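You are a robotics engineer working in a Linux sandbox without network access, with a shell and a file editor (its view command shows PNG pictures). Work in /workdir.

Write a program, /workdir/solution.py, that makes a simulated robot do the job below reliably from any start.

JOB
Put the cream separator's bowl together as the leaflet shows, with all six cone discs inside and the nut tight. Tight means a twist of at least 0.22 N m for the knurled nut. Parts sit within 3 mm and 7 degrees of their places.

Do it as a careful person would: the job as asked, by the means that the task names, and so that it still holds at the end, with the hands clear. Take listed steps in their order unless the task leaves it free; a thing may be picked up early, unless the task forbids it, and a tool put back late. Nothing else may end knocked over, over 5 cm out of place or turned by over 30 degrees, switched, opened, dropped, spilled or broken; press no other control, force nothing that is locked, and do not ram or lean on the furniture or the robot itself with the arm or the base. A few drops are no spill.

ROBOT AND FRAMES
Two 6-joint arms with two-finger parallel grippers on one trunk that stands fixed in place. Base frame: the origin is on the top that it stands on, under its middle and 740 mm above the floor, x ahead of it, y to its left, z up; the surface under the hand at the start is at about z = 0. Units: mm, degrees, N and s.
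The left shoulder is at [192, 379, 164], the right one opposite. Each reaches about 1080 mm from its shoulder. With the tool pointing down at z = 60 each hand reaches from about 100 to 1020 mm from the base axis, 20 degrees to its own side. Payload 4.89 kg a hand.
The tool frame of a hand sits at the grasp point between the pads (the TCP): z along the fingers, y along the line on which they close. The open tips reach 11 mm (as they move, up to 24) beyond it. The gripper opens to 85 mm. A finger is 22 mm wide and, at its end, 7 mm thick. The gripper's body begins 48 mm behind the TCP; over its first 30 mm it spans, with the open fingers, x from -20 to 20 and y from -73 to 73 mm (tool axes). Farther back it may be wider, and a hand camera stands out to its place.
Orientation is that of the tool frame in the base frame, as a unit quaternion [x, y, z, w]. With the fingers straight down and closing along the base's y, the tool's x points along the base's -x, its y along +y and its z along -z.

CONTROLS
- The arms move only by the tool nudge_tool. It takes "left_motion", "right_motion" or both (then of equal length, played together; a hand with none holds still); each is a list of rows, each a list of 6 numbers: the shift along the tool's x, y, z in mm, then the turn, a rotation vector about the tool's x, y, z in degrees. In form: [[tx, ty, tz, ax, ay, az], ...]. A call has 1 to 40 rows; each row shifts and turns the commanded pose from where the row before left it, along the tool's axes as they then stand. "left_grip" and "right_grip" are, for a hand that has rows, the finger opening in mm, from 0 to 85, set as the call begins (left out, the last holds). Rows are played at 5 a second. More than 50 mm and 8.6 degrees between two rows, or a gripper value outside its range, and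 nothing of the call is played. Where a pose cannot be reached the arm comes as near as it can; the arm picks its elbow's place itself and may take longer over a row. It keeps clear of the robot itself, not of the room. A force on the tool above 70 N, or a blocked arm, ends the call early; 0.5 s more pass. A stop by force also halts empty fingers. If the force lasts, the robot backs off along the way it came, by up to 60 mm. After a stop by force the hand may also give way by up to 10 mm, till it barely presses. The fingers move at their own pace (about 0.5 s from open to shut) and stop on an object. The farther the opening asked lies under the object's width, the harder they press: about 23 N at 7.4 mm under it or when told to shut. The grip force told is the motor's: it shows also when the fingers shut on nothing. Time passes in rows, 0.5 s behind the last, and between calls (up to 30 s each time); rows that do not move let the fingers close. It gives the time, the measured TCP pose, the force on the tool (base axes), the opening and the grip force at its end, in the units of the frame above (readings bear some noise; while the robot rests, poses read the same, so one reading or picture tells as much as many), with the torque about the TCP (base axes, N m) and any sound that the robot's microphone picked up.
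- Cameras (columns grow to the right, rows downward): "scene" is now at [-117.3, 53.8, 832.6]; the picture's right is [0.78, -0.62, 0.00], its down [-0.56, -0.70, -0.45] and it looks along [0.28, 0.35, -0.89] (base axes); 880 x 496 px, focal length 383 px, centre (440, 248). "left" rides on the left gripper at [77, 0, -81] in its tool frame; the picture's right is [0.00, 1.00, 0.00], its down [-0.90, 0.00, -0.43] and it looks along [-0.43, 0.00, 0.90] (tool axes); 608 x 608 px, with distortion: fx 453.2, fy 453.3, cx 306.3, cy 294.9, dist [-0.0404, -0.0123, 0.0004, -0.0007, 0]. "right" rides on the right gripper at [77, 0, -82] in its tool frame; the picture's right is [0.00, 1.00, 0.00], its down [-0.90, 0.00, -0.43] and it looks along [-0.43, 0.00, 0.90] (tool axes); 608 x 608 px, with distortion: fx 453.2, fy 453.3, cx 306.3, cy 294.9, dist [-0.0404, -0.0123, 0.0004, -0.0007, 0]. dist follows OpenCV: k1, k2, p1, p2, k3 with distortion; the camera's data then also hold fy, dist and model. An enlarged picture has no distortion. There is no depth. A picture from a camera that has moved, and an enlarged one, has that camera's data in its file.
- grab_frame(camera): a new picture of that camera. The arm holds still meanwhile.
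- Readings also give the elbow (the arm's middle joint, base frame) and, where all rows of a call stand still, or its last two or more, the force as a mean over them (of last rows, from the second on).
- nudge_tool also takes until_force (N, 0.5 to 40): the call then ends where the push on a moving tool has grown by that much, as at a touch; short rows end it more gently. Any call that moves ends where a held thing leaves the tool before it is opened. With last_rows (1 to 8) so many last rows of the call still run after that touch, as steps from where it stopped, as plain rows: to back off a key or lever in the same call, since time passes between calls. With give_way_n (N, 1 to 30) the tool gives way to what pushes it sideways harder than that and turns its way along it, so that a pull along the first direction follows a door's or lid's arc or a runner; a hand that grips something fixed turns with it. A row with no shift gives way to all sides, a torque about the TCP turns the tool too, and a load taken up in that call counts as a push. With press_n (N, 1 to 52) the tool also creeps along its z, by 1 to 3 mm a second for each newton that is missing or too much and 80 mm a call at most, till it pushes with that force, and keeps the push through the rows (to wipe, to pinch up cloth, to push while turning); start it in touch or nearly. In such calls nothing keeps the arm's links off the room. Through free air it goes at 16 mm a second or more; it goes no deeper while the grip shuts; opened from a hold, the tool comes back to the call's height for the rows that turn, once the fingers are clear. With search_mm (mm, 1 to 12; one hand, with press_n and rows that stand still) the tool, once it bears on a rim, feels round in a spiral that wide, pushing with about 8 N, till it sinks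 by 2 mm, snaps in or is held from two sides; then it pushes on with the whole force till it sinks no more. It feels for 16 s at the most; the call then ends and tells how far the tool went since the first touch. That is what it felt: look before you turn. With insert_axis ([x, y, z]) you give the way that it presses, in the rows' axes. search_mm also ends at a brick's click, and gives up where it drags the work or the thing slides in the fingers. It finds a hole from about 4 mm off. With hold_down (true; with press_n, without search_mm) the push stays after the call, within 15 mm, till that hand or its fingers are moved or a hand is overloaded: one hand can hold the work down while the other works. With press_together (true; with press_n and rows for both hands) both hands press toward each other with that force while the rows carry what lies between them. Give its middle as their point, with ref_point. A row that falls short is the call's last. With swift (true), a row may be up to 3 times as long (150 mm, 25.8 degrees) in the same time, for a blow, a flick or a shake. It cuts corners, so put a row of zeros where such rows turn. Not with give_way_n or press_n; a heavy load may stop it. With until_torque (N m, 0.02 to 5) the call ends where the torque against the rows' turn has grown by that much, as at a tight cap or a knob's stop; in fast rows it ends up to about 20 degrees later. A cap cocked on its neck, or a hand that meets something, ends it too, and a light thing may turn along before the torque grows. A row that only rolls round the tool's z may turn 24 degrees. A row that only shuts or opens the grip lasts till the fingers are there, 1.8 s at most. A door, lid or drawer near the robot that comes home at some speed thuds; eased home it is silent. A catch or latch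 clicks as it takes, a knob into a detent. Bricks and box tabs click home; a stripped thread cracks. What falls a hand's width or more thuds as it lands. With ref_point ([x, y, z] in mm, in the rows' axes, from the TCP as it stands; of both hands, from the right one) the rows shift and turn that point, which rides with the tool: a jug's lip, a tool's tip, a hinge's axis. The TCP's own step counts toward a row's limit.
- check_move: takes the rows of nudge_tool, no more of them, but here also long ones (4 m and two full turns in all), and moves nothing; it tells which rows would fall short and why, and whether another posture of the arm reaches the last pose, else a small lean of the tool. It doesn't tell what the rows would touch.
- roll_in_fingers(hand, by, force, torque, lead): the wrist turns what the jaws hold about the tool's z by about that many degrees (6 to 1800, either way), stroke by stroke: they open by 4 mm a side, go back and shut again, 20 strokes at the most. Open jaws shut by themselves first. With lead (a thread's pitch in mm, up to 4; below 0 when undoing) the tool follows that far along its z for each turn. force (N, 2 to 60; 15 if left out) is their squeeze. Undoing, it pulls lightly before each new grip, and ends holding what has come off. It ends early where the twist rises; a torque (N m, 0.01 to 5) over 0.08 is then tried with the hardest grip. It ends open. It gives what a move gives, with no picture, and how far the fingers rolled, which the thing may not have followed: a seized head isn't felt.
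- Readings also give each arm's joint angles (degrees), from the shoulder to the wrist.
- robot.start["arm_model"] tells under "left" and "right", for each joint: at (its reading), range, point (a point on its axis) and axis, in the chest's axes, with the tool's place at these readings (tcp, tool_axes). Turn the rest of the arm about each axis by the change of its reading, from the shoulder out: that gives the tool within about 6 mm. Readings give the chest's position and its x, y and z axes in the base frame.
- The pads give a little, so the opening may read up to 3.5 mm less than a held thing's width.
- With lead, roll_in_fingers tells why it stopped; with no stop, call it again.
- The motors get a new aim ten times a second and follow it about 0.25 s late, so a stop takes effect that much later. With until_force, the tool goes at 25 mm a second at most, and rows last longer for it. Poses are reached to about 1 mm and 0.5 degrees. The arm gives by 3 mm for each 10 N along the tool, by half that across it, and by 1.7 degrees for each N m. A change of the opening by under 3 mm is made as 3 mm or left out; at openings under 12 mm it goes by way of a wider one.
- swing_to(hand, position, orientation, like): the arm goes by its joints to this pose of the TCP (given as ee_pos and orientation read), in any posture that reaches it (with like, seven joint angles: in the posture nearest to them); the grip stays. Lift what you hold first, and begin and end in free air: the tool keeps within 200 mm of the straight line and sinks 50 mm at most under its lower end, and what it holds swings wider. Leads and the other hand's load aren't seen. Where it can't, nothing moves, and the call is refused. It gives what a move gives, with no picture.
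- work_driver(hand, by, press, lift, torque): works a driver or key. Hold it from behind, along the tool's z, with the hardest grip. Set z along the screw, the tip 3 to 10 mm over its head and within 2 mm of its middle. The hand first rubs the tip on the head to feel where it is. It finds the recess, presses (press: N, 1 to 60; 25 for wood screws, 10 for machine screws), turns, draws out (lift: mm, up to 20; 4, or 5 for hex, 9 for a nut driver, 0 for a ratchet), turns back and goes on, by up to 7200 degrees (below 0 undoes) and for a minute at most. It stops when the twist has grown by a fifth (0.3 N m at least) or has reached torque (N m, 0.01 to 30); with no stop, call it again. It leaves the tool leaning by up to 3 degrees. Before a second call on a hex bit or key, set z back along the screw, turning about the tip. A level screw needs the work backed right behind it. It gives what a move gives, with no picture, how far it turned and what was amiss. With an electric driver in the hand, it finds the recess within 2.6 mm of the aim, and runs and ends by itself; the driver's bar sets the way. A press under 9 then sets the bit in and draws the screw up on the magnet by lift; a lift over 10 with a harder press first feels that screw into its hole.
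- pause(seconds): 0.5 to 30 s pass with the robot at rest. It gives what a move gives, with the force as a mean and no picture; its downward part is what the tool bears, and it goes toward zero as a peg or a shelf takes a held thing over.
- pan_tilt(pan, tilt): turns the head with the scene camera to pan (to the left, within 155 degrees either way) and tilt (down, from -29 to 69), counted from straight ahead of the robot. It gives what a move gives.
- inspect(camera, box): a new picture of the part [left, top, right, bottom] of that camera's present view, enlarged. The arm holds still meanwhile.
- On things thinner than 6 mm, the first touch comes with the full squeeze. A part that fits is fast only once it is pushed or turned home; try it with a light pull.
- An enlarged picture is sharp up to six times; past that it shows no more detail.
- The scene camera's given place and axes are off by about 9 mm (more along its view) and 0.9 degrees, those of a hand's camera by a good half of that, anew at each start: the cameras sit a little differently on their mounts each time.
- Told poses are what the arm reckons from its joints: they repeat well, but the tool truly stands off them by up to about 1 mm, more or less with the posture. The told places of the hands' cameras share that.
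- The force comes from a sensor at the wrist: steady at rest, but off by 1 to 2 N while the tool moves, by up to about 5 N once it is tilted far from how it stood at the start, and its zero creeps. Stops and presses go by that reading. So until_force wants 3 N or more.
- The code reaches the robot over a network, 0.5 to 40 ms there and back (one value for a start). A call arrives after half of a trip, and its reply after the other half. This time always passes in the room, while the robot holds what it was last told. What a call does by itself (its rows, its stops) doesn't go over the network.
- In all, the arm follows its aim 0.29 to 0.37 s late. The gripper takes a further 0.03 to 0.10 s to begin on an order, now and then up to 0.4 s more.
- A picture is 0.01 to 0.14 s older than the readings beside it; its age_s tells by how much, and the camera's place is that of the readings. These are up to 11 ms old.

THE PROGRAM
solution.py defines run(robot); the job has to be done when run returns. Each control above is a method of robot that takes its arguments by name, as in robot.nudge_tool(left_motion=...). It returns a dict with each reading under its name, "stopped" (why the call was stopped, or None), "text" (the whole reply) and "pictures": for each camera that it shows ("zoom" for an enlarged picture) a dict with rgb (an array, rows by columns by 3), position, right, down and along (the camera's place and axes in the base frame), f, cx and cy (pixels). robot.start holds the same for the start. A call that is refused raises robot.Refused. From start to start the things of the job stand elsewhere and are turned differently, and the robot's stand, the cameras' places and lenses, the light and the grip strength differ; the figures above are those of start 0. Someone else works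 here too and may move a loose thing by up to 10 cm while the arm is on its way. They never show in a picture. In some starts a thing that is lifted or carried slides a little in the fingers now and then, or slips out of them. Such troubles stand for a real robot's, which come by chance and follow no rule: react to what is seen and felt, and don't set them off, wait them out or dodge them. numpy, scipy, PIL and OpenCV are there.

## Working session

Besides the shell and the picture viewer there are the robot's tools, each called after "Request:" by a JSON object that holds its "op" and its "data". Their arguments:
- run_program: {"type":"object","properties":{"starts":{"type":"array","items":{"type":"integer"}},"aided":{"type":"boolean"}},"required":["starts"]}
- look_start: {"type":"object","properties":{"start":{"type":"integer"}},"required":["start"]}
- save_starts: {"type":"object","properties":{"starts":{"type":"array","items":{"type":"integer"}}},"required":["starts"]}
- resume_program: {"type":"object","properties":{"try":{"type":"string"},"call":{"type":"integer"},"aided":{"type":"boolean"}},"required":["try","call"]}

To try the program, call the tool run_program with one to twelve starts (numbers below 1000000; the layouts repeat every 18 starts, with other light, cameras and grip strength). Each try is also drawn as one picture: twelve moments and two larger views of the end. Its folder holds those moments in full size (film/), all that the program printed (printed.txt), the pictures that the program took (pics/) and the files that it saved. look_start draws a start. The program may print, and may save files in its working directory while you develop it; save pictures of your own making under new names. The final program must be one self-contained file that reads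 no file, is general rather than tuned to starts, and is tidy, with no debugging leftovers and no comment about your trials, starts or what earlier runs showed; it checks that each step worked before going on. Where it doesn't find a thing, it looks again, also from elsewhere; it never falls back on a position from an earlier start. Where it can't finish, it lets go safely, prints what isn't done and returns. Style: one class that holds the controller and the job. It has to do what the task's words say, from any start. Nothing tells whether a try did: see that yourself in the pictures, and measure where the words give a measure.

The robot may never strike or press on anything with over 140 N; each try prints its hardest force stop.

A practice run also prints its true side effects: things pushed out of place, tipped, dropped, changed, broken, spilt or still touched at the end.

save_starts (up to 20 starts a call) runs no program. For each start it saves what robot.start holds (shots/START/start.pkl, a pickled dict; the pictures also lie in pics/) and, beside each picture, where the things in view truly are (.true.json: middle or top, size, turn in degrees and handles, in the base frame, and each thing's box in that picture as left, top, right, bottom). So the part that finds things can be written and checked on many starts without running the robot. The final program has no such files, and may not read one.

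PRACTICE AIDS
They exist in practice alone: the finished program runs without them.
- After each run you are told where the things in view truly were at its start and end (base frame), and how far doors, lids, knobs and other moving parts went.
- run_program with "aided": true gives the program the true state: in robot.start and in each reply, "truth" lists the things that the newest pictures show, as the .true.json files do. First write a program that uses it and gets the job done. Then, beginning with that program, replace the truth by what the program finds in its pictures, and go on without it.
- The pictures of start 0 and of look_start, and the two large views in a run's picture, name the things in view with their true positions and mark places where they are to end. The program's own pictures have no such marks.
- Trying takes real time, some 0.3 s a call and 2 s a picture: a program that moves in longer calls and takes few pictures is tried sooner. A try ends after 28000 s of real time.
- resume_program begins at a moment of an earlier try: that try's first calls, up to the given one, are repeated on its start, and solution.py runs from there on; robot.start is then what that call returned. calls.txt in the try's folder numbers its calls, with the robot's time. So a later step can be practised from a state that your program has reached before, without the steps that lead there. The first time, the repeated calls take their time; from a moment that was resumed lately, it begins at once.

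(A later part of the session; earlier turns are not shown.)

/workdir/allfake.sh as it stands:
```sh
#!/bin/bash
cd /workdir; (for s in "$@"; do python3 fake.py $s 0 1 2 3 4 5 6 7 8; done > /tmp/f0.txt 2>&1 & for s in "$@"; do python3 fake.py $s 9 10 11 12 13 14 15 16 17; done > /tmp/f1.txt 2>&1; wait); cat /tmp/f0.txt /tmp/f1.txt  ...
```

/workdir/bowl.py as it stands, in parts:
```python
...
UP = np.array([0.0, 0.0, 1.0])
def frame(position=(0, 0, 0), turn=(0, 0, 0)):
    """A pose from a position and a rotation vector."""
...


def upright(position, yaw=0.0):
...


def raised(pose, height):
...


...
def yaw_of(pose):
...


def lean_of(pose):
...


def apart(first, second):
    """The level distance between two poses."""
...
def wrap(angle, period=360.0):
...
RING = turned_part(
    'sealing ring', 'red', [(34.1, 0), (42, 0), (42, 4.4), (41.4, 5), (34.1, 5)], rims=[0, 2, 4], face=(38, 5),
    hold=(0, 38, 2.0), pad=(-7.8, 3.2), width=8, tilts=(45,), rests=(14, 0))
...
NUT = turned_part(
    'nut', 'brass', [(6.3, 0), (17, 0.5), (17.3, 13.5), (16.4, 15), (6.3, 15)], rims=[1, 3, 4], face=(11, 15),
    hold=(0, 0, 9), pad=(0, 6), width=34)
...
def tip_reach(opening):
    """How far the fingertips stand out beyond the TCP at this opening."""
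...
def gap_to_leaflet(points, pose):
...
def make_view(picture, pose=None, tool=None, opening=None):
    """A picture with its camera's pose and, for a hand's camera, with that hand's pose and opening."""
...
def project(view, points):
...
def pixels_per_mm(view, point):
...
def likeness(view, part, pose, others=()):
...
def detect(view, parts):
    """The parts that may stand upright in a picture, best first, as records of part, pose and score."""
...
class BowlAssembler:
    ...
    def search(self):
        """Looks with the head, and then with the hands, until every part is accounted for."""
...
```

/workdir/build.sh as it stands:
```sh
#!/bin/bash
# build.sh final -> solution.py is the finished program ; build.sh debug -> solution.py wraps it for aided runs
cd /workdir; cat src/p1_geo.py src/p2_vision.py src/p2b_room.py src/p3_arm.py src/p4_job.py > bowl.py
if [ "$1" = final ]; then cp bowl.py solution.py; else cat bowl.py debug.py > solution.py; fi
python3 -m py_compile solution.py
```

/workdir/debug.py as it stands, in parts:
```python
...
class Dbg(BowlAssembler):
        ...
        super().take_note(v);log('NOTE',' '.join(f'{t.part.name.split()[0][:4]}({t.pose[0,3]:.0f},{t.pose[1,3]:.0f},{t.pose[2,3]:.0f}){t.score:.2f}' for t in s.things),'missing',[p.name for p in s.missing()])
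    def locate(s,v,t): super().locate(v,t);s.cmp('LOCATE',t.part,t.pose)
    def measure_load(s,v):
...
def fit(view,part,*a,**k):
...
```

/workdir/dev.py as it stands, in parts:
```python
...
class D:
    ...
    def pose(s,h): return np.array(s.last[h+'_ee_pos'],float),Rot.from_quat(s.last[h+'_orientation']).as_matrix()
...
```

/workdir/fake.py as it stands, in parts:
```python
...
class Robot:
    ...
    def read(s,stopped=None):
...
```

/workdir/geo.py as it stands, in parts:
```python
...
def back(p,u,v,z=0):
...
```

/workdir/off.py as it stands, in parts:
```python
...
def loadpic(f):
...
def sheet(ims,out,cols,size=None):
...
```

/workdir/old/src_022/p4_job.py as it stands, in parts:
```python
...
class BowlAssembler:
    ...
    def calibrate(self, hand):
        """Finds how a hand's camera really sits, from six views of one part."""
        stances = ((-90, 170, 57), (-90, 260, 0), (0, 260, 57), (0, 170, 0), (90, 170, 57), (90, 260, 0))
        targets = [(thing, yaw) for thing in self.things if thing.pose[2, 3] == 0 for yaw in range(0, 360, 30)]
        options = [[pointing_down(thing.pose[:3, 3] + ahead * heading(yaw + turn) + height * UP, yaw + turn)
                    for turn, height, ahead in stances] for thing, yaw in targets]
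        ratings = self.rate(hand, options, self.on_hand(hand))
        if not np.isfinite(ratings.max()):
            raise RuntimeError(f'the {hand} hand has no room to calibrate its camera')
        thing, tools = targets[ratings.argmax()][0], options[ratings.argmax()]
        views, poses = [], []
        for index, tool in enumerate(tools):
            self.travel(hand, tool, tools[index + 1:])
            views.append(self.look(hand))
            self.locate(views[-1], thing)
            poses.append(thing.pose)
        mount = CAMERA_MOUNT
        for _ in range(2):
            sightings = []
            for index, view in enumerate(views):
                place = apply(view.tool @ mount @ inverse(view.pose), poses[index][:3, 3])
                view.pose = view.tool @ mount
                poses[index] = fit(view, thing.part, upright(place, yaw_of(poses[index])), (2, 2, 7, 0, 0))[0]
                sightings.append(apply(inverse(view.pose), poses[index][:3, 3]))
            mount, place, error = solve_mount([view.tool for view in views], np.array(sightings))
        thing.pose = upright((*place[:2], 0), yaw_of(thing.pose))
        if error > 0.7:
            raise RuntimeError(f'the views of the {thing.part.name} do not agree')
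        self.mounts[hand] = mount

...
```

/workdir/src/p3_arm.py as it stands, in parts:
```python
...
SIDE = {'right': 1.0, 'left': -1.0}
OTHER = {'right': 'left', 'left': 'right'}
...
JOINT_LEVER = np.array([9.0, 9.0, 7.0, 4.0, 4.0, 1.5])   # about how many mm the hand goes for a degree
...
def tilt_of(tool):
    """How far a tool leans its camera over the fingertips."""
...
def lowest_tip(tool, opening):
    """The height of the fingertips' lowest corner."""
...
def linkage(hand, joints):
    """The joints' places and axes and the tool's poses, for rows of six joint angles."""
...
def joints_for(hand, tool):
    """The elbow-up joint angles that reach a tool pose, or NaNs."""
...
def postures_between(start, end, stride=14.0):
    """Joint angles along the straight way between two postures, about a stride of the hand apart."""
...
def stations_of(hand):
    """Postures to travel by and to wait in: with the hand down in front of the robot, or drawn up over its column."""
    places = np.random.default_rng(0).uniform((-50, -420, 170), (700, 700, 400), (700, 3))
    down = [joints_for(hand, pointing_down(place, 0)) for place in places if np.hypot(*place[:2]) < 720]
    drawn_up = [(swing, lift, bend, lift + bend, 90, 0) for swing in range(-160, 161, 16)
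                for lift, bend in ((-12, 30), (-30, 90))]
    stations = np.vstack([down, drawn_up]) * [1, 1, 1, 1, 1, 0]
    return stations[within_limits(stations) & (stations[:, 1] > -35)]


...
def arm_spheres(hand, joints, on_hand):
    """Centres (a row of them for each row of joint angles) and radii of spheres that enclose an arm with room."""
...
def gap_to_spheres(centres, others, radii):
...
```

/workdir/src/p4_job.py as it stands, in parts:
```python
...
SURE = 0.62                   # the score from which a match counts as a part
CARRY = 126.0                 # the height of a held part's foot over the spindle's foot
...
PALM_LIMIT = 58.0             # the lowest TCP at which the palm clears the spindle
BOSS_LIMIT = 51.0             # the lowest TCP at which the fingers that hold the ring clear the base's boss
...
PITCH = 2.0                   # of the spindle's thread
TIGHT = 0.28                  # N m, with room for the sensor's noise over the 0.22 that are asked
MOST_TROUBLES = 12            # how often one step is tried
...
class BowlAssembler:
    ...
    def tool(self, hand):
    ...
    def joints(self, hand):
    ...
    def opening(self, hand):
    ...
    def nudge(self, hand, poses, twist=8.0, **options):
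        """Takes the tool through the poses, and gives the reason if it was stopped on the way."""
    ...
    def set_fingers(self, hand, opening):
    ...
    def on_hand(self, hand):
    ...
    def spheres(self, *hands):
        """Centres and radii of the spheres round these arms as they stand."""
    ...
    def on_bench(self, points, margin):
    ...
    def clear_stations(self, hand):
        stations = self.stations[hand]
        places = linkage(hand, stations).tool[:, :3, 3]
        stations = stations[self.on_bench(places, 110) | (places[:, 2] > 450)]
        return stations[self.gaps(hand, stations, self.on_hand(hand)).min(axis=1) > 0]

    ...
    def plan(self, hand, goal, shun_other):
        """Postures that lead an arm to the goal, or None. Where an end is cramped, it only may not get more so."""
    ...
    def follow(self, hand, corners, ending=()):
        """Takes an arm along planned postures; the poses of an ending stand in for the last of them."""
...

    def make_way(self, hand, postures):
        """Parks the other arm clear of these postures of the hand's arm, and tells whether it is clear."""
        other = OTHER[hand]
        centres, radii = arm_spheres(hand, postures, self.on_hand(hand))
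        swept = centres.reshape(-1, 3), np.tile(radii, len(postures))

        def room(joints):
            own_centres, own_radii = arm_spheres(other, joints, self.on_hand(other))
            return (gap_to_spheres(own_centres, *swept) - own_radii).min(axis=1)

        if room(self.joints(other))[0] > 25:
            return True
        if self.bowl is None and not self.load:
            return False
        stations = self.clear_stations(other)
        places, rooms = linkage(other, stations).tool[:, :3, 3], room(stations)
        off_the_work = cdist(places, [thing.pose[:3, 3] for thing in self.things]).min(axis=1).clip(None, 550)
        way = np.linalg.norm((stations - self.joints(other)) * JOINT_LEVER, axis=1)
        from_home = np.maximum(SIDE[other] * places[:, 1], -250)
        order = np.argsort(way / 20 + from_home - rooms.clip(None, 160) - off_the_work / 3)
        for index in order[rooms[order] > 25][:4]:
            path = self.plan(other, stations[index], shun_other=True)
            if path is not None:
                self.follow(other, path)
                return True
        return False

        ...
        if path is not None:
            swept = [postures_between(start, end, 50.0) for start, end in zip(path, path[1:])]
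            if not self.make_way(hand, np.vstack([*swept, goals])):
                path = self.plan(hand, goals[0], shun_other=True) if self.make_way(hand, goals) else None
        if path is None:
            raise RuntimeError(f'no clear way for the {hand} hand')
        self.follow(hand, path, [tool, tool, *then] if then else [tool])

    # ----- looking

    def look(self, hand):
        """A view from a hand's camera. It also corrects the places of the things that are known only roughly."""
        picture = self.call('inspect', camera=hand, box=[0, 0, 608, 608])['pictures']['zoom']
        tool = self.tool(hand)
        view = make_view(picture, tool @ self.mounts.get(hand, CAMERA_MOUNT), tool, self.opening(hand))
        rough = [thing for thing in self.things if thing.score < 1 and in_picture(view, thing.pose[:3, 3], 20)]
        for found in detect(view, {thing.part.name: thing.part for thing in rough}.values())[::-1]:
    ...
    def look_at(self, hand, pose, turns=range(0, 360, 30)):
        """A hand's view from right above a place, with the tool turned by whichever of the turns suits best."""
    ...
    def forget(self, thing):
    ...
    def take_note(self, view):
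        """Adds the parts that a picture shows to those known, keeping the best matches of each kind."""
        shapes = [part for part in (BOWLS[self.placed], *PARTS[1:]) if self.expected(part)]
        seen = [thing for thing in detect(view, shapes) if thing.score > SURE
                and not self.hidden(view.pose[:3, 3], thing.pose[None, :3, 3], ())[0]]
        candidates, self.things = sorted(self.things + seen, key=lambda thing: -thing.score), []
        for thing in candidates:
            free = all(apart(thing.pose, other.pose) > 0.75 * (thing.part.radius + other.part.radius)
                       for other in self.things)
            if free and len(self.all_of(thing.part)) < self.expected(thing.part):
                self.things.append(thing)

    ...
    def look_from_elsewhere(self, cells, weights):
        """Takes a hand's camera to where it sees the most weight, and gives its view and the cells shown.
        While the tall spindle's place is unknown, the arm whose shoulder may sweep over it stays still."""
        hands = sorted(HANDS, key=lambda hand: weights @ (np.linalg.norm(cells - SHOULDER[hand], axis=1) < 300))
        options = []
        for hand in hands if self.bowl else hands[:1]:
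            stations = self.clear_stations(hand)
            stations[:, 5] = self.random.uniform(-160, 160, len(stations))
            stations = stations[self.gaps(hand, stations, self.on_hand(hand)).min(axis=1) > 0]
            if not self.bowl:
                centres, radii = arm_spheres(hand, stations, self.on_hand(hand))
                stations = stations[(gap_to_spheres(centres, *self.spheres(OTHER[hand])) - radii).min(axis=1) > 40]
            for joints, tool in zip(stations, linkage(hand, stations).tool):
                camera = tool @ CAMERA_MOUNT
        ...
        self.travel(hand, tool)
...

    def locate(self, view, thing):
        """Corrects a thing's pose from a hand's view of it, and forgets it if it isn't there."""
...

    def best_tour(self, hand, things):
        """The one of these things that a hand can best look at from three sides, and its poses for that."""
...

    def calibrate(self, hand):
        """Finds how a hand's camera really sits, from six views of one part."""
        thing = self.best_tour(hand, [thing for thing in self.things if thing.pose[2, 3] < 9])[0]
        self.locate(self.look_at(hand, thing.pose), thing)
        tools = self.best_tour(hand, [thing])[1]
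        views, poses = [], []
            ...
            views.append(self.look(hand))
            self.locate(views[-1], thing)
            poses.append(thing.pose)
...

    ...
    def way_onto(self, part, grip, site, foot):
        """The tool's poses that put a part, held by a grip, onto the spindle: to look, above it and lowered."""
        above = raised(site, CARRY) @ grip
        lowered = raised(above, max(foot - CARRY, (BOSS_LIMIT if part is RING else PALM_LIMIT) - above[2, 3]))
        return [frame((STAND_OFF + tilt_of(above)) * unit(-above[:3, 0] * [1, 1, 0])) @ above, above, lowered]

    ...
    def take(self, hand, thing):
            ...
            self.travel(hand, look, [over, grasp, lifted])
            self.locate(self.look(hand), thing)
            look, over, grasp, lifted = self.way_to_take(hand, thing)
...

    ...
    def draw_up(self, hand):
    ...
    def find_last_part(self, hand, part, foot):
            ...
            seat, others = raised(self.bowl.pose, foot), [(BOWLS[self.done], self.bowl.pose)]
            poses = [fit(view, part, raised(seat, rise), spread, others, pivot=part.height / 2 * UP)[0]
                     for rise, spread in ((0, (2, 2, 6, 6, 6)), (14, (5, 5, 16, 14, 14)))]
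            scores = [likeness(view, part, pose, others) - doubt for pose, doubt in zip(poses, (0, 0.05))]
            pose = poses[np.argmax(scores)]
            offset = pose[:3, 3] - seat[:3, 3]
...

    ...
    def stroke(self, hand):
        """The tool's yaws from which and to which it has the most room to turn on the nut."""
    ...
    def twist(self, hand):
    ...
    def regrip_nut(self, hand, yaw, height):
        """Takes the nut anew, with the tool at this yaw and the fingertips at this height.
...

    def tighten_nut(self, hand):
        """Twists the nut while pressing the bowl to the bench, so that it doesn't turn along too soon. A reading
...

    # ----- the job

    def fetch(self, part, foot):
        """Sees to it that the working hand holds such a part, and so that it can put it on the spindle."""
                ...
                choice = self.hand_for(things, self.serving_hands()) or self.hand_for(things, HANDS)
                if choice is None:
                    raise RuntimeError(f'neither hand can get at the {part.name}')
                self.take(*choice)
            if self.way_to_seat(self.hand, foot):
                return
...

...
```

Request:
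{"op": "resume_program", "data": {"try": "025_start211", "call": 194, "aided": true}}

```text
start 211: the program ran to its end; ended at 440 s after 19 calls; force stops 0; side effects: none; picture: runs/027_start211/film.png
truly, at the start (base frame, mm): separator bowl base middle [171.0, 162.0, 52.0], turned 162.0 degrees; cone disc middle [224.0, 264.0, 36.0], turned -90.0 degrees; cone disc middle [224.0, 360.0, 36.0], turned -79.0 degrees; cone disc middle [320.0, 264.0, 36.0], turned -57.0 degrees; cone disc middle [320.0, 360.0, 36.0], turned -46.0 degrees; cone disc middle [320.0, 456.0, 36.0], turned -35.0 degrees; disc carrier middle [317.0, 148.0, 25.0], turned -91.0 degrees; top disc middle [178.0, 51.0, 17.0], turned 86.0 degrees; sealing ring middle [340.0, 10.0, 17.0], turned -90.0 degrees; bowl hood middle [299.0, -203.0, 36.0], turned -28.0 degrees; knurled nut middle [218.0, -46.0, 8.0], turned -87.0 degrees; leaflet middle [572.0, 283.0, 133.0], turned -83.0 degrees
truly, at the end (base frame, mm): separator bowl base middle [171.0, 162.0, 52.0], turned 162.0 degrees; cone disc middle [171.0, 162.0, 35.0], turned 15.0 degrees; cone disc middle [171.0, 162.0, 47.0], turned -107.0 degrees; cone disc middle [171.0, 162.0, 51.0], turned -166.0 degrees; cone disc middle [171.0, 162.0, 39.0], turned -45.0 degrees; cone disc middle [171.0, 162.0, 43.0], turned -44.0 degrees; cone disc middle [74.0, 275.0, 10.0], turned 138.0 degrees; disc carrier middle [171.0, 162.0, 49.0], turned -45.0 degrees; top disc middle [178.0, 51.0, 17.0], turned 86.0 degrees; sealing ring middle [171.0, 162.0, 17.0], turned -133.0 degrees; bowl hood middle [299.0, -203.0, 36.0], turned -28.0 degrees; knurled nut middle [218.0, -46.0, 8.0], turned -87.0 degrees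; leaflet middle [572.0, 283.0, 133.0], turned -83.0 degrees
start [170.2, 162.7, 145.5] F [0.4, -0.4, -0.7] w 59.9 27.3  []
     [(126.0, [170.0, 163.0], 0, -166.0), (38.0, [171.0, 162.0], 0, -106.0)] 6
100 [170.7, 161.9, 99.9] F [-0.1, -0.3, -0.5] w 59.9 28.2  []
     [(81.0, [170.0, 162.0], 0, -166.0), (38.0, [171.0, 162.0], 0, -106.0)] 6
80 [170.6, 162.0, 80.2] F [-0.1, -0.1, -0.6] w 59.9 27.4  []
     [(61.0, [170.0, 162.0], 0, -166.0), (38.0, [171.0, 162.0], 0, -106.0)] 6
70 [170.8, 161.6, 70.1] F [-0.2, -0.3, -0.2] w 59.9 27.2  []
     [(51.0, [171.0, 162.0], 0, -166.0), (38.0, [171.0, 162.0], 0, -106.0)] 6
66 [170.7, 161.8, 65.8] F [-0.1, -0.5, -0.1] w 59.9 27.6  []
     [(47.0, [171.0, 162.0], 0, -166.0), (38.0, [171.0, 162.0], 0, -106.0)] 6
62.7 [170.7, 161.5, 62.7] F [0.1, -0.2, 0.1] w 59.9 27.6  []
     [(44.0, [171.0, 162.0], 0, -166.0), (38.0, [171.0, 162.0], 0, -107.0)] 6
open [170.6, 161.5, 62.6] F [-0.1, -0.1, 0.4] w 74.0 0.0  []
     [(42.0, [171.0, 162.0], 0, -166.0), (38.0, [171.0, 162.0], 0, -107.0)] 6
80 [170.2, 162.0, 79.8] F [-0.3, -0.2, -0.9] w 74.0 0.0  []
     [(42.0, [171.0, 162.0], 0, -166.0), (38.0, [171.0, 162.0], 0, -107.0)] 6
110 [170.3, 162.1, 110.1] F [0.2, -0.1, -0.5] w 74.0 0.2  []
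     [(42.0, [171.0, 162.0], 0, -166.0), (38.0, [171.0, 162.0], 0, -107.0)] 6
190 [170.3, 161.4, 189.7] F [-0.1, -0.2, -0.7] w 74.0 0.0  []
     [(42.0, [171.0, 162.0], 0, -166.0), (38.0, [171.0, 162.0], 0, -107.0)] 6
```

```bash
cd /workdir; grep "TROUBLE the cone disc stuck" runs/025_start211/log.txt | python3 -c "
import sys,ast
for l in sys.stdin:
    t=ast.literal_eval(l.split('| truth ')[1]);print([(x[1],x[2]) for x in t if x[0]=='cone disc'])"; grep "#17[6-9] \|#18[0-5] " runs/025_start211/log.txt | cut -c1-220; python3 mont.py /tmp/m.png 5 0.5 $(ls runs/025_start211/pics/*.png | sed -n 53,57p)
```

```text
[([171.0, 162.0, 35.0], 0), ([172.0, 162.0, 47.0], 0), ([163.0, 192.0, 135.0], 1), ([172.0, 162.0, 39.0], 0), ([172.0, 162.0, 43.0], 0), ([171.0, 162.0, 51.0], 0)]
[([171.0, 162.0, 35.0], 0), ([172.0, 162.0, 47.0], 0), ([164.0, 192.0, 137.0], 0), ([171.0, 162.0, 39.0], 0), ([171.0, 162.0, 43.0], 0), ([164.0, 192.0, 129.0], 1)]
[([171.0, 162.0, 35.0], 0), ([172.0, 162.0, 47.0], 0), ([162.0, 192.0, 136.0], 1), ([171.0, 162.0, 39.0], 0), ([171.0, 162.0, 43.0], 0), ([162.0, 192.0, 129.0], 1)]
[([171.0, 162.0, 35.0], 0), ([171.0, 162.0, 47.0], 0), ([193.0, 184.0, 136.0], 0), ([171.0, 162.0, 39.0], 0), ([171.0, 162.0, 43.0], 0), ([193.0, 185.0, 129.0], 1)]
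  #176 t372.5 (3) l rows3  [166.4, 157.9, 141.0] [ 61. -18. 138. 113. 114. 107.] F [0.8, -1.5, -0.2] Tz 0.12 w 59.9 28.1  
  #177 t376.6 (13) l rows2 {'until_force': 5} [166.2, 157.7, 63.8] [ 61.  -7. 145. 131. 114. 107.] F [0.1, -2.1, 1.2] Tz 0.1 w 59.9 27.8 row 2 (left hand): TOUCH 
  #178 t378.1 (5) l rows4  [166.2, 157.8, 190.5] [ 61. -22. 132. 103. 114. 107.] F [0.6, -1.6, -0.5] Tz 0.09 w 59.9 27.5  
  #179 t386.3 (16) l rows37  [106.8, 100.2, 140.2] [  40.  -19.  136.  100.   71. -132.] F [-0.9, 1.4, -0.3] Tz 0.1 w 59.9 27.7  ['heard: thud']
  #180 pic53 (1) left 
  #181 t395.2 (14) l rows40  [100.2, 95.1, 178.2] [ 66.  -6. 118.  88.  99. 145.] F [-0.2, 0.3, 0.1] Tz 0.01 w 59.9 27.0  
  #182 t397.1 (3) l rows6  [99.7, 92.7, 140.6] [ 67.  -2. 121.  94. 100. 159.] F [-0.3, -0.2, 0.8] Tz 0.04 w 59.9 27.7  
  #183 t402.8 (9) l rows3 {'until_force': 5} [100.0, 92.2, 22.2] [ 67.  10. 130. 115. 100. 160.] F [-0.1, 0.3, 1.9] Tz 0.04 w 59.9 27.9 row 3 (left hand): TOUCH 
  #184 t404.1 (1) l rows2  [99.9, 92.2, 22.2] [ 67.  10. 130. 115. 100. 160.] F [0.2, 0.1, 0.9] Tz 0.05 w 74.0 0.2  
  #185 t405.8 (2) l rows5  [99.8, 92.5, 189.5] [ 67.  -5. 116.  86. 100. 160.] F [-0.3, 0.2, 0.2] Tz 0.01 w 74.0 0.0  
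```

View /tmp/m.png

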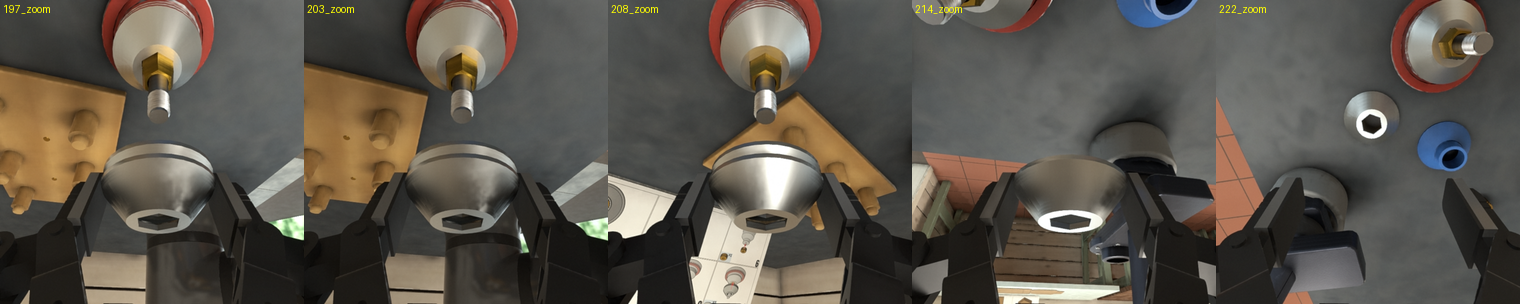

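```bash
cd /workdir
n=$(grep -n "STEP 2" runs/025_start208/log.txt | head -1 | cut -d: -f1); sed -n "$n,\$p" runs/025_start208/log.txt | head -36| grep -v "^      fit" | cut -c1-230; grep -h "heard" runs/025*/log.txt | cut -c1-30,100-250 | head; grep -h "LOAD moved" runs/025*/log.txt | awk '{print}' | python3 -c "
import sys,re
import numpy as np
for l in sys.stdin:
    a=re.findall(r'\[([^]]*)\]',l);d=np.array(a[0].split(),float);t=np.array(a[1].split(),float)
    if np.linalg.norm(d)>2.2 or np.linalg.norm(t)>3: print(l[:150].rstrip())
"
```

```text
STEP 2 disc carrier call 43
TAKE right disc carrier [ 185.  -110.7    0. ]
  #44 t101.2 (3) r rows8  [185.3, -110.3, 149.3] [ 44. -20. 136. 116.  90.  74.] F [0.6, 0.2, -0.3] Tz 0.02 w 32.8 0.2  
  #45 pic21 (1) right 
LOCATE disc carrier [ 184.3 -110.5    0. ] lean 0.0 yaw -12.1 | err [ 0.3  0.5 -0.5] tilt 0 dyaw -0.1
  #46 t103.7 (2) r rows6  [184.6, -110.4, 96.4] [ 44. -15. 142. 127.  90.  86.] F [0.0, 0.0, 0.2] Tz 0.01 w 32.8 0.0  
  #47 t106.3 (2) r rows2 {'until_force': 5} [184.4, -110.5, 47.4] [ 44.  -7. 146. 139.  90.  86.] F [-0.3, -0.6, 0.7] Tz 0.01 w 32.8 0.2  
  #48 t107.5 (1) r rows2  [184.4, -110.5, 47.4] [ 45.  -7. 146. 139.  90.  87.] F [0.0, -0.7, 0.7] Tz 0.01 w 18.8 20.0  
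  #49 t109.3 (2) r rows7  [184.3, -110.4, 173.2] [ 45. -22. 133. 111.  90.  87.] F [0.2, -0.2, -0.9] Tz -0.01 w 0.0 16.3 row 7 (right hand): the held thing left the tool 
TROUBLE the disc carrier slipped out of the fingers | truth [('separator', [273.0, 19.0, 52.0], 0), ('cone disc', [224.0, 164.0, 36.0], 0), ('cone disc', [224.0, 260.0, 36.0], 0), ('cone disc', [320.0, 164.0, 36.0], 0), ('cone dis
  #50 t110.5 (1) r rows2  [184.4, -110.4, 173.5] [ 45. -22. 133. 111.  90.  87.] F [0.3, -0.3, -0.7] Tz -0.02 w 12.0 0.0  
  #51 t111.6 (1) r rows2  [184.1, -110.6, 190.2] [ 45. -23. 131. 108.  90.  87.] F [-0.1, 0.0, -0.7] Tz -0.01 w 12.0 0.0  
STEP 2 disc carrier call 51
  #52 pan_tilt {'pan': -20, 'tilt': 52} None
  #53 pic22 (1) scene [287, 285, 553, 435]
NOTE base(273,20,0)2.00 top(140,38,0)1.00 nut(283,-204,0)1.00 cone(321,163,27)1.00 cone(225,164,27)1.00 hood(360,-363,0)0.89 cone(324,256,27)0.89 cone(229,257,27)0.85 cone(325,351,27)0.84 cone(230,352,27)0.78 disc(163,-121,0)0.74 
TAKE right disc carrier [ 162.7 -121.4    0. ]
  #54 t119.3 (4) r rows3  [162.8, -121.0, 150.5] [ 46. -24. 138. 114.  90.  76.] F [0.4, 0.1, 0.1] Tz 0.01 w 32.8 0.1  
  #55 pic23 (1) right 
LOCATE disc carrier [ 187.1 -112.     0. ] lean 0.0 yaw -22.5 | err [ 1.1  0.  -0.5] tilt 0 dyaw 0.5
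  #56 t122.2 (2) r rows8  [187.5, -112.3, 96.7] [ 44. -15. 142. 127.  90.  96.] F [-0.1, 0.2, -0.2] Tz 0.0 w 32.8 0.1  
  #57 t124.8 (2) r rows2 {'until_force': 5} [187.2, -112.2, 47.5] [ 44.  -7. 146. 139.  90.  96.] F [-0.1, 0.4, 0.1] Tz 0.03 w 32.8 0.1  
  #58 t126.1 (1) r rows2  [187.2, -112.1, 47.6] [ 44.  -7. 146. 139.  90.  96.] F [0.9, 0.3, 0.3] Tz 0.01 w 18.8 19.5  
  #59 t128.1 (3) r rows7  [186.8, -111.8, 173.3] [ 44. -22. 133. 111.  90.  96.] F [-0.1, 0.5, -2.4] Tz 0.0 w 18.8 19.8  
  #60 t130.0 (3) r rows6  [273.2, -37.1, 173.4] [ 43.  -5. 121. 116.  90. 133.] F [-0.2, -0.5, -2.1] Tz 0.01 w 18.8 19.6  
  #61 pic24 (1) right 
LOAD moved [ 0.5  0.  -1.3] [ 0.3  0.2 -0. ] disc carrier [273.6 -37.4 124.5] lean 0.4 yaw -60.2 | err [ 0.4 -0.5 -1. ] tilt 0 dyaw -0.2
BOWL base [273.6  19.3   0. ] lean 0.0 yaw 0.0 | err [ 0.6  0.3 -0.5] tilt 0 
  #62 t132.0 (3) r rows4  [273.6, 19.7, 174.5] [ 48.   2. 114. 116.  90. 138.] F [-0.1, -0.3, -1.8] Tz 0.0 w 18.8 19.1  
  #179 t386.3 (16) l rows37  [.4, -0.3] Tz 0.1 w 59.9 27.7  ['heard: thud']
LOAD moved [ 3.6 -0.   0.6] [ 0.3 -1.6  0.1] sealing ring [366.1 291.9 126.5] lean 1.7 yaw -105.1 | err [ 0.1 -0.1  0. ] tilt 2
LOAD moved [-3.  -0.3  0.2] [ 0.7  0.1 -0.1] sealing ring [189.3  35.8 125.6] lean 0.8 yaw 149.7 | err [ 0.3 -0.2  0.1] tilt 0
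LOAD moved [11.2 -9.7  1.4] [-10.9 -12.9   0. ] base [202.1 -74.4 126.9] lean 17.0 yaw -38.9 | err [0.6 0.5 1.2] tilt 17
LOAD moved [-4.  -4.1  0.7] [-0.4 -0.2 -0. ] sealing ring [253.8  33.5 127.1] lean 0.4 yaw -159.6 | err [0.9 0.4 0.6] tilt 0
LOAD moved [-6.1 -0.1 -2.7] [-0.8  4.8 -0.1] sealing ring [302.  -84.6 123.1] lean 5.1 yaw 104.8 | err [-0.1  0.6 -1.4] tilt 5
LOAD moved [ 1.8 -1.6  0.4] [-0.3  0.  -0. ] sealing ring [185.8  56.1 125.8] lean 0.3 yaw -45.0 | err [-0.2  0.1  0.3] tilt 1
```

```bash
cd /workdir && python3 - <<'E'
import glob,cv2,json,numpy as np,re
from off import *
exec(open('lib.py').read())
ims=[]
for run,ks in (('025_start202',(10,11,83,84,85)),('025_start199',(44,45,46,47,48))):
    fs=sorted(glob.glob(f'runs/{run}/pics/*.png'));log=open(f'runs/{run}/log.txt').read()
    for k in ks:
        f=fs[k+2];p=loadpic(f);im=p['rgb'][:,:,::-1]
        seg=log.split(f' pic{k} ')[1].split(' pic')[0]
        m=re.search(r'fit nut \[([^]]*)\]',seg)
        if not m: continue
        v=make_view(p);u=project(v,np.array(m.group(1).split(),float)+8*UP);s=pixels_per_mm(v,np.array(m.group(1).split(),float))*30
        c=cv2.getRectSubPix(np.ascontiguousarray(im),(int(2*s),int(2*s)),tuple(map(float,u)));ims.append(cv2.resize(c,(300,300),interpolation=cv2.INTER_CUBIC))
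sheet(ims,'/tmp/m.png',5)
E
```

```text
(no output)
```

View /tmp/m.png

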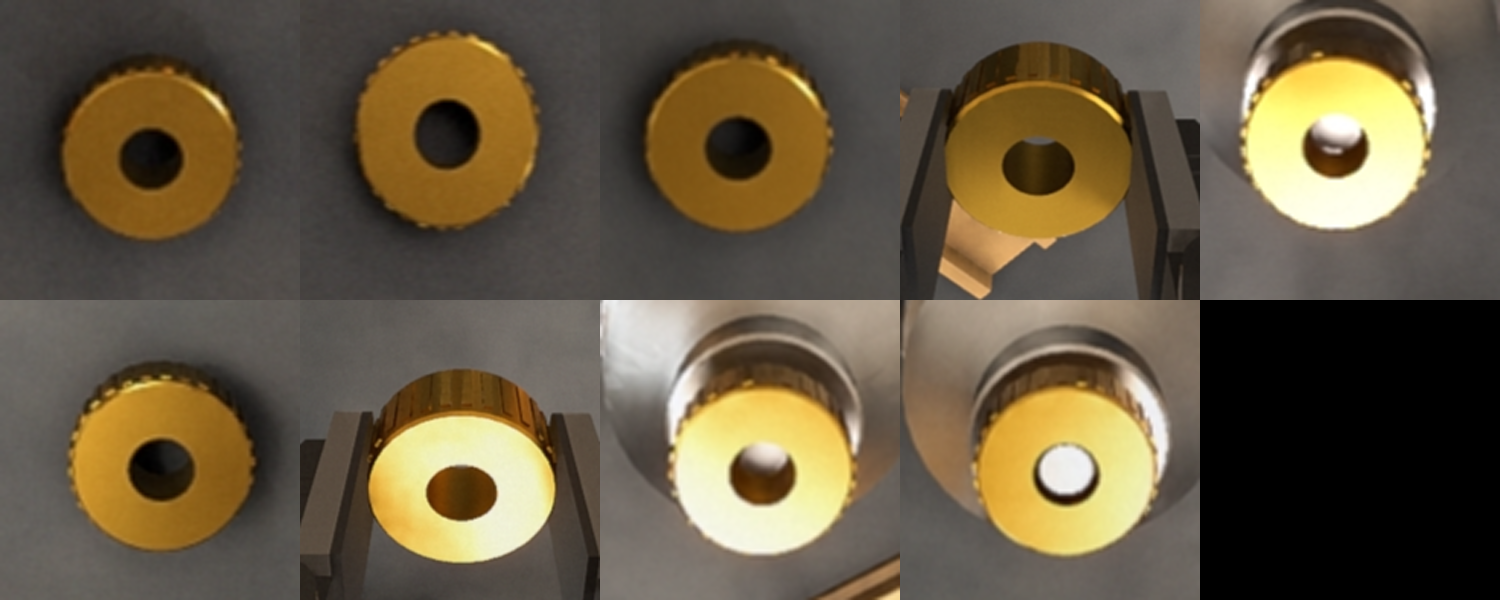

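```bash
cd /workdir && mkdir -p old/src_025 && cp src/*.py old/src_025/ && python3 - <<'E'
import re
p='src/p4_job.py';s=open(p).read()
def rep(a,b,n=1):
    global s
    assert s.count(a)==n,(s.count(a),a)
    s=s.replace(a,b)
rep("TIGHT = 0.28                  # N m, with room for the sensor's noise over the 0.22 that are asked",
    "TIGHT = 0.26                  # N m, with room for the sensor's noise over the 0.22 that are asked")
rep("""        stations = stations[self.on_bench(places, 110) | (places[:, 2] > 450)]
""","""        stations = stations[self.on_bench(places, 195 - places[:, 2] / 2) | (places[:, 2] > 450)]
""")
a=s.index("    def make_way(self");b=s.index("    # ----- looking")
s=s[:a]+'''    def room_from(self, hand, joints, spheres):
        """For each posture of an arm, the gap to these spheres."""
        centres, radii = arm_spheres(hand, joints, self.on_hand(hand))
        return (gap_to_spheres(centres, *spheres) - radii).min(axis=1)

    def park(self, hand, spheres):
        """Takes an arm to wait clear of these spheres, off the work and on its own side; tells whether it got there.
        It stays where it is while the tall spindle, which its shoulder may sweep over, has not been found."""
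        if self.bowl is None and not self.load:
            return False
        stations = self.clear_stations(hand)
        places, rooms = linkage(hand, stations).tool[:, :3, 3], self.room_from(hand, stations, spheres)
        off_the_work = cdist(places, [thing.pose[:3, 3] for thing in self.things]).min(axis=1).clip(None, 550)
        way = np.linalg.norm((stations - self.joints(hand)) * JOINT_LEVER, axis=1)
        from_home = np.maximum(SIDE[hand] * places[:, 1], -200) + places[:, 0].clip(0) / 2
        order = np.argsort(way / 20 + from_home - rooms.clip(None, 160) - off_the_work / 3)
        for index in order[rooms[order] > 25][:16:4]:
            path = self.plan(hand, stations[index], shun_other=True)
            if path is not None:
                self.follow(hand, path)
                return True
        return False

    def make_way(self, hand, postures):
        """Sees to it that the other arm is clear of these postures of the hand's arm, and tells whether it is."""
        centres, radii = arm_spheres(hand, postures, self.on_hand(hand))
        other, swept = OTHER[hand], (centres.reshape(-1, 3), np.tile(radii, len(postures)))
        return self.room_from(other, self.joints(other), swept)[0] > 25 or self.park(other, swept)

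    def travel(self, hand, tool, onward=(), then=()):
        """Takes a hand to a pose round all that is in the way, and then straight through some more. The other arm
        also leaves room for the onward poses; if it is shut in, this one first steps back."""
        goals = np.array([joints_for(hand, pose) for pose in (tool, *onward)])
        if not np.isfinite(goals).all():
            raise RuntimeError(f'the {hand} hand cannot reach there')
        for stepped_back in (False, True):
            path = self.plan(hand, goals[0], shun_other=False)
            if path is not None:
                swept = [postures_between(start, end, 50.0) for start, end in zip(path, path[1:])]
                if not self.make_way(hand, np.vstack([*swept, goals])):
                    path = self.plan(hand, goals[0], shun_other=True) if self.make_way(hand, goals) else None
            if path is not None:
                break
            if stepped_back or not self.park(hand, self.spheres(OTHER[hand])):
                raise RuntimeError(f'no clear way for the {hand} hand')
        self.follow(hand, path, [tool, tool, *then] if then else [tool])

'''+s[b:]
rep("""                centres, radii = arm_spheres(hand, stations, self.on_hand(hand))
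                stations = stations[(gap_to_spheres(centres, *self.spheres(OTHER[hand])) - radii).min(axis=1) > 40]
""","""                stations = stations[self.room_from(hand, stations, self.spheres(OTHER[hand])) > 40]
""")
rep("""        seen = [thing for thing in detect(view, shapes) if thing.score > SURE
                and not""","""        seen = [thing for thing in detect(view, shapes)
                if thing.score > SURE and gap_to_leaflet(thing.pose[:3, 3], self.leaflet) > 12
                and not""")
a=s.index("    def locate(self");b=s.index("    def best_tour")
s=s[:a]+'''    def locate(self, hand, view, thing):
        """Corrects a thing's pose from a hand's view of it, and forgets it if it isn't there. It is taken to stand
        level unless a calibrated camera clearly shows otherwise."""
        part, others = thing.part, [other for other in self.things if other is not thing]
        guesses = [found.pose for found in detect(view, [part])[:12] if apart(found.pose, thing.pose) < 130
                   and all(apart(found.pose, other.pose) > 40 for other in others)]
        for guess in guesses[:3] + [thing.pose]:
            free = fit(view, part, guess, (3, 3, 6, 10, 10), pivot=part.height / 2 * UP)[0]
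            sink = min(free[2, 3] - np.array(part.rests), key=abs)
            ray = free[:3, 3] - view.pose[:3, 3]
            level = fit(view, part, upright(free[:3, 3] - sink * ray / ray[2], yaw_of(free)), (1, 1, 0, 0, 0))[0]
            free_score, level_score = likeness(view, part, free), likeness(view, part, level)
            if max(free_score, level_score) > SURE:
                askew = (lean_of(free) > 4 or abs(sink) > 3) and free_score > level_score + 0.1
                thing.pose, thing.score = free if askew and hand in self.mounts else level, 2.0
                return
        self.forget(thing)
        self.lost_at = thing.pose
        raise RuntimeError(f'the {part.name} is no longer where it was seen')

'''+s[b:]
rep("""        thing = self.best_tour(hand, [thing for thing in self.things if thing.pose[2, 3] < 9])[0]
        self.locate(self.look_at(hand, thing.pose), thing)
""","""        standing = [thing for thing in self.things if thing.pose[2, 3] == 0 and thing.part is not NUT]
        thing = self.best_tour(hand, standing)[0]
        self.locate(hand, self.look_at(hand, thing.pose), thing)
""".replace("thing.pose[2, 3] == 0","thing.pose[2, 3] < 1"))
rep("self.locate(views[-1], thing)","self.locate(hand, views[-1], thing)")
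rep("self.locate(self.look(hand), thing)","self.locate(hand, self.look(hand), thing)")
rep('''        """The tool's poses that put a part, held by a grip, onto the spindle: to look, above it and lowered."""
        above = raised(site, CARRY) @ grip
        lowered = raised(above, max(foot - CARRY, (BOSS_LIMIT if part is RING else PALM_LIMIT) - above[2, 3]))
''','''        """The tool's poses that put a part, held by a grip, onto the spindle: to look, above it, and lowered as far
        as the palm clears the spindle and the fingers clear what lies under the part."""
        above = raised(site, CARRY) @ grip
        limits = [BOSS_LIMIT - above[2, 3]] if part is RING else [
            PALM_LIMIT + abs(tilt_of(above)) / 3 - above[2, 3], foot + 3 - lowest_tip(above, part.width)]
        lowered = raised(above, max(foot - CARRY, *limits))
''')
rep('''            poses = [fit(view, part, raised(seat, rise), spread, others, pivot=part.height / 2 * UP)[0]
                     for rise, spread in ((0, (2, 2, 6, 6, 6)), (14, (5, 5, 16, 14, 14)))]
            scores = [likeness(view, part, pose, others) - doubt for pose, doubt in zip(poses, (0, 0.05))]
''','''            poses = [fit(view, part, raised(seat, rise), spread, others, pivot=part.height / 2 * UP)[0]
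                     for rise, spread in ((0, (0, 0, 9, 0, 0)), (0, (2, 2, 6, 6, 6)), (14, (5, 5, 16, 14, 14)))]
            scores = np.array([likeness(view, part, pose, others) for pose in poses]) - (0, 0.04, 0.08)
''')
a=s.index("    def tighten_nut(self");b=s.index("    # ----- the job\n\n    def fetch")
s=s[:a]+'''    def find_flats(self, hand, first):
        """The tool's yaw, soon after the first, at which the pads lie flat on the nut. Its width, felt at three
        yaws, rises and falls like an octagon's."""
        yaws, trials, widths = first - np.array([0, 15, 30]), first - np.arange(45), []
        for yaw in yaws:
            self.regrip_nut(hand, yaw, self.nut_foot + 4)
            widths.append(self.opening(hand))
        expected = NUT.width * np.cos(np.radians(22.5 - abs(wrap(yaws - trials[:, None], 45))))
        return trials[np.std(expected - widths, axis=1).argmin()]

    def tighten_nut(self, hand):
        """Twists the nut by its flats. The bowl would turn along too soon, so the hand also presses it to the bench,
        with a share of the grip's force. A twist counts if the fingers, which creep down the nut, are still clear
        of the hood; two of them have to be tight."""
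        first, tight = self.stroke(hand)[0], 0
        for share in (0.55, 0.62, 0.68, 0.5, 0.6, 0.7):
            zero = self.regrip_nut(hand, self.find_flats(hand, first), self.nut_foot + 7)
            press = min(share * self.reading[f'{hand}_grip_force'], 18)
            turns = [self.aim[hand] @ frame(turn=angle * UP) for angle in (0, 0, 0, 0, 4, 8, 10)]
            if self.nudge(hand, turns, press_n=press):
                raise RuntimeError('the fingers slid off the nut')
            clear = self.tool(hand)[2, 3] - tip_reach(NUT.width) > self.nut_foot + 0.8
            tight += clear and self.twist(hand) - zero > TIGHT
            if tight == 2:
                self.set_fingers(hand, NUT.width + 12)
                self.draw_up(hand)
                return
        raise RuntimeError('the nut did not come tight')

'''+s[b:]
rep('''                if choice is None:
                    raise''','''                if choice is None:
                    for thing in things:
                        self.forget(thing)
                    raise''')
open(p,'w').write(s)
p='src/p3_arm.py';s=open(p).read()
rep("uniform((-50, -420, 170), (700, 700, 400), (700, 3))","uniform((-280, -420, 170), (700, 700, 400), (950, 3))")
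rep("with the hand down in front of the robot,","with the hand down over the bench,")
open(p,'w').write(s)
p='debug.py';s=open(p).read()
rep("def locate(s,v,t): super().locate(v,t)","def locate(s,h,v,t): super().locate(h,v,t)")
open(p,'w').write(s)
E
./build.sh debug; ./allfake.sh 0
```

```text
1 Traceback (most recent call last):
1   File "/workdir/fake.py", line 131, in <module>
1     try: c.run()
1          ~~~~~^^
1   File "bowl", line 1510, in run
1   File "bowl", line 1486, in do_step
1   File "bowl", line 1439, in tighten_nut
1 KeyError: 'left_grip_force'
1 == L0 seed0 done 10 sim 398 calls 249 cpu 9 ? L:seal L:disc L:c L:c L:c L:c L:c L:c L:top L:hood L:nut []
1 Traceback (most recent call last):
1   File "/workdir/fake.py", line 131, in <module>
1     try: c.run()
1          ~~~~~^^
1   File "bowl", line 1510, in run
1   File "bowl", line 1486, in do_step
1   File "bowl", line 1439, in tighten_nut
1 KeyError: 'left_grip_force'
1 == L1 seed0 done 10 sim 406 calls 255 cpu 24 ? ? L:seal L:disc L:c L:c L:c L:c L:c L:c L:top L:hood L:nut ['SPIN[  16.  -17.  138.  121.   90. -179.]', 'SPIN[  16.  -17.  138.  121.   90. -187.]', 'SPIN[  16.  -17.  138.  121.   90. -195.]', 'SPIN[  16.  -17
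1 Traceback (most recent call last):
1   File "/workdir/fake.py", line 131, in <module>
1     try: c.run()
1          ~~~~~^^
1   File "bowl", line 1510, in run
1   File "bowl", line 1486, in do_step
1   File "bowl", line 1439, in tighten_nut
1 KeyError: 'right_grip_force'
1 == L2 seed0 done 10 sim 377 calls 249 cpu 14 ? ? R:seal R:disc R:c R:c R:c R:c R:c R:c R:top R:hood R:nut []
1 Traceback (most recent call last):
1   File "/workdir/fake.py", line 131, in <module>
1     try: c.run()
1          ~~~~~^^
1   File "bowl", line 1510, in run
1   File "bowl", line 1486, in do_step
1   File "bowl", line 1439, in tighten_nut
1 KeyError: 'left_grip_force'
1 == L3 seed0 done 10 sim 414 calls 262 cpu 12 ? R:seal R:disc R:c R:c R:c R:c L:c L:c L:top L:hood L:nut []
1 Traceback (most recent call last):
1   File "/workdir/fake.py", line 131, in <module>
1     try: c.run()
1          ~~~~~^^
1   File "bowl", line 1510, in run
1   File "bowl", line 1486, in do_step
1   File "bowl", line 1439, in tighten_nut
1 KeyError: 'left_grip_force'
1 Step 1: no clear way for the left hand.
1 == L4 seed0 done 10 sim 457 calls 284 cpu 89 ? ? ? R:base [142. 313.]->[220. -20.] R:seal L:disc L:c L:c L:c L:c L:c L:c L:top L:hood L:nut []
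1 Traceback (most recent call last):
1   File "/workdir/fake.py", line 131, in <module>
1     try: c.run()
1          ~~~~~^^
1   File "bowl", line 1510, in run
1   File "bowl", line 1486, in do_step
1   File "bowl", line 1439, in tighten_nut
1 KeyError: 'right_grip_force'
1 == L5 seed0 done 10 sim 404 calls 260 cpu 11 ? L:seal L:disc L:c L:c L:c L:c L:c L:c R:top R:hood R:nut []
1 Traceback (most recent call last):
1   File "/workdir/fake.py", line 131, in <module>
1     try: c.run()
1          ~~~~~^^
1   File "bowl", line 1510, in run
1   File "bowl", line 1486, in do_step
1   File "bowl", line 1439, in tighten_nut
1 KeyError: 'right_grip_force'
1 == L6 seed0 done 10 sim 442 calls 281 cpu 19 ? ? R:seal R:disc R:c R:c L:c L:c L:c L:c R:top R:hood R:nut [  9. 181.]->[ 60. 200.] R:nut []
1 Traceback (most recent call last):
1   File "/workdir/fake.py", line 131, in <module>
1     try: c.run()
1          ~~~~~^^
1   File "bowl", line 1510, in run
1   File "bowl", line 1486, in do_step
1   File "bowl", line 1439, in tighten_nut
1 KeyError: 'left_grip_force'
1 == L7 seed0 done 10 sim 463 calls 277 cpu 16 ? R:seal R:disc R:c R:c L:c L:c L:c L:c R:top R:hood R:nut [24. 94.]->[ 60. 120.] L:nut []
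1 Traceback (most recent call last):
1   File "/workdir/fake.py", line 131, in <module>
1     try: c.run()
1          ~~~~~^^
1   File "bowl", line 1510, in run
1   File "bowl", line 1486, in do_step
1   File "bowl", line 1439, in tighten_nut
1 KeyError: 'left_grip_force'
1 == L8 seed0 done 10 sim 464 calls 276 cpu 14 ? R:base [200. 370.]->[120. 120.] R:seal R:disc R:c L:c L:c L:c L:c L:c L:top L:hood L:nut []
1 Traceback (most recent call last):
1   File "/workdir/fake.py", line 131, in <module>
1     try: c.run()
1          ~~~~~^^
1   File "bowl", line 1510, in run
1   File "bowl", line 1486, in do_step
1   File "bowl", line 1439, in tighten_nut
1 KeyError: 'right_grip_force'
1 == L9 seed0 done 10 sim 418 calls 265 cpu 15 ? R:seal R:disc R:c R:c L:c L:c L:c L:c R:top R:hood R:nut []
1 Traceback (most recent call last):
1   File "/workdir/fake.py", line 131, in <module>
1     try: c.run()
1          ~~~~~^^
1   File "bowl", line 1510, in run
1   File "bowl", line 1486, in do_step
1   File "bowl", line 1439, in tighten_nut
1 KeyError: 'right_grip_force'
1 == L10 seed0 done 10 sim 372 calls 246 cpu 14 ? ? R:seal R:disc R:c R:c R:c R:c R:c R:c R:top R:hood R:nut []
1 Traceback (most recent call last):
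1   File "/workdir/fake.py", line 131, in <module>
1     try: c.run()
1          ~~~~~^^
1   File "bowl", line 1510, in run
1   File "bowl", line 1486, in do_step
1   File "bowl", line 1439, in tighten_nut
1 KeyError: 'right_grip_force'
1 == L11 seed0 done 10 sim 403 calls 259 cpu 13 R:seal R:disc R:c R:c L:c L:c L:c L:c L:top L:hood R:nut []
1 Traceback (most recent call last):
1   File "/workdir/fake.py", line 131, in <module>
1     try: c.run()
1          ~~~~~^^
1   File "bowl", line 1510, in run
1   File "bowl", line 1486, in do_step
1   File "bowl", line 1439, in tighten_nut
1 KeyError: 'right_grip_force'
1 == L12 seed0 done 10 sim 403 calls 257 cpu 12 L:seal R:disc R:c L:c L:c L:c L:c L:c L:top L:hood R:nut []
1 Traceback (most recent call last):
1   File "/workdir/fake.py", line 131, in <module>
1     try: c.run()
1          ~~~~~^^
1   File "bowl", line 1510, in run
1   File "bowl", line 1486, in do_step
1   File "bowl", line 1439, in tighten_nut
1 KeyError: 'left_grip_force'
1 == L13 seed0 done 10 sim 426 calls 263 cpu 11 ? R:seal R:disc R:c R:c R:c R:c L:c L:c L:top L:hood L:nut []
1 Traceback (most recent call last):
1   File "/workdir/fake.py", line 131, in <module>
1     try: c.run()
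1          ~~~~~^^
1   File "bowl", line 1510, in run
1   File "bowl", line 1486, in do_step
1   File "bowl", line 1439, in tighten_nut
1 KeyError: 'left_grip_force'
1 == L14 seed0 done 10 sim 447 calls 269 cpu 44 ? ? L:seal L:disc L:c L:c L:c L:c L:c L:c L:top L:hood L:nut [ 19. 251.]->[ 60. 120.] L:nut []
1 Traceback (most recent call last):
1   File "/workdir/fake.py", line 131, in <module>
1     try: c.run()
1          ~~~~~^^
1   File "bowl", line 1510, in run
1   File "bowl", line 1486, in do_step
1   File "bowl", line 1439, in tighten_nut
1 KeyError: 'right_grip_force'
1 == L15 seed0 done 10 sim 406 calls 264 cpu 16 ? ? R:seal L:disc L:c L:c L:c L:c L:c L:c L:top R:hood R:nut []
1 Traceback (most recent call last):
1   File "/workdir/fake.py", line 131, in <module>
1     try: c.run()
1          ~~~~~^^
1   File "bowl", line 1510, in run
1   File "bowl", line 1486, in do_step
1   File "bowl", line 1439, in tighten_nut
1 KeyError: 'right_grip_force'
1 == L16 seed0 done 10 sim 482 calls 281 cpu 18 ? ? R:base [232. 420.]->[120. 180.] R:seal R:disc R:c L:c L:c L:c L:c L:c L:top L:hood R:nut []
1 Traceback (most recent call last):
1   File "/workdir/fake.py", line 131, in <module>
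1     try: c.run()
1          ~~~~~^^
1   File "bowl", line 1510, in run
1   File "bowl", line 1486, in do_step
1   File "bowl", line 1439, in tighten_nut
1 KeyError: 'left_grip_force'
1 == L17 seed0 done 10 sim 495 calls 288 cpu 17 ? R:base [157. 283.]->[ 100. -160.] R:seal [180. 107.]->[140. 240.] R:seal R:disc R:c R:c R:c L:c L:c L:c L:top L:hood L:nut []
```

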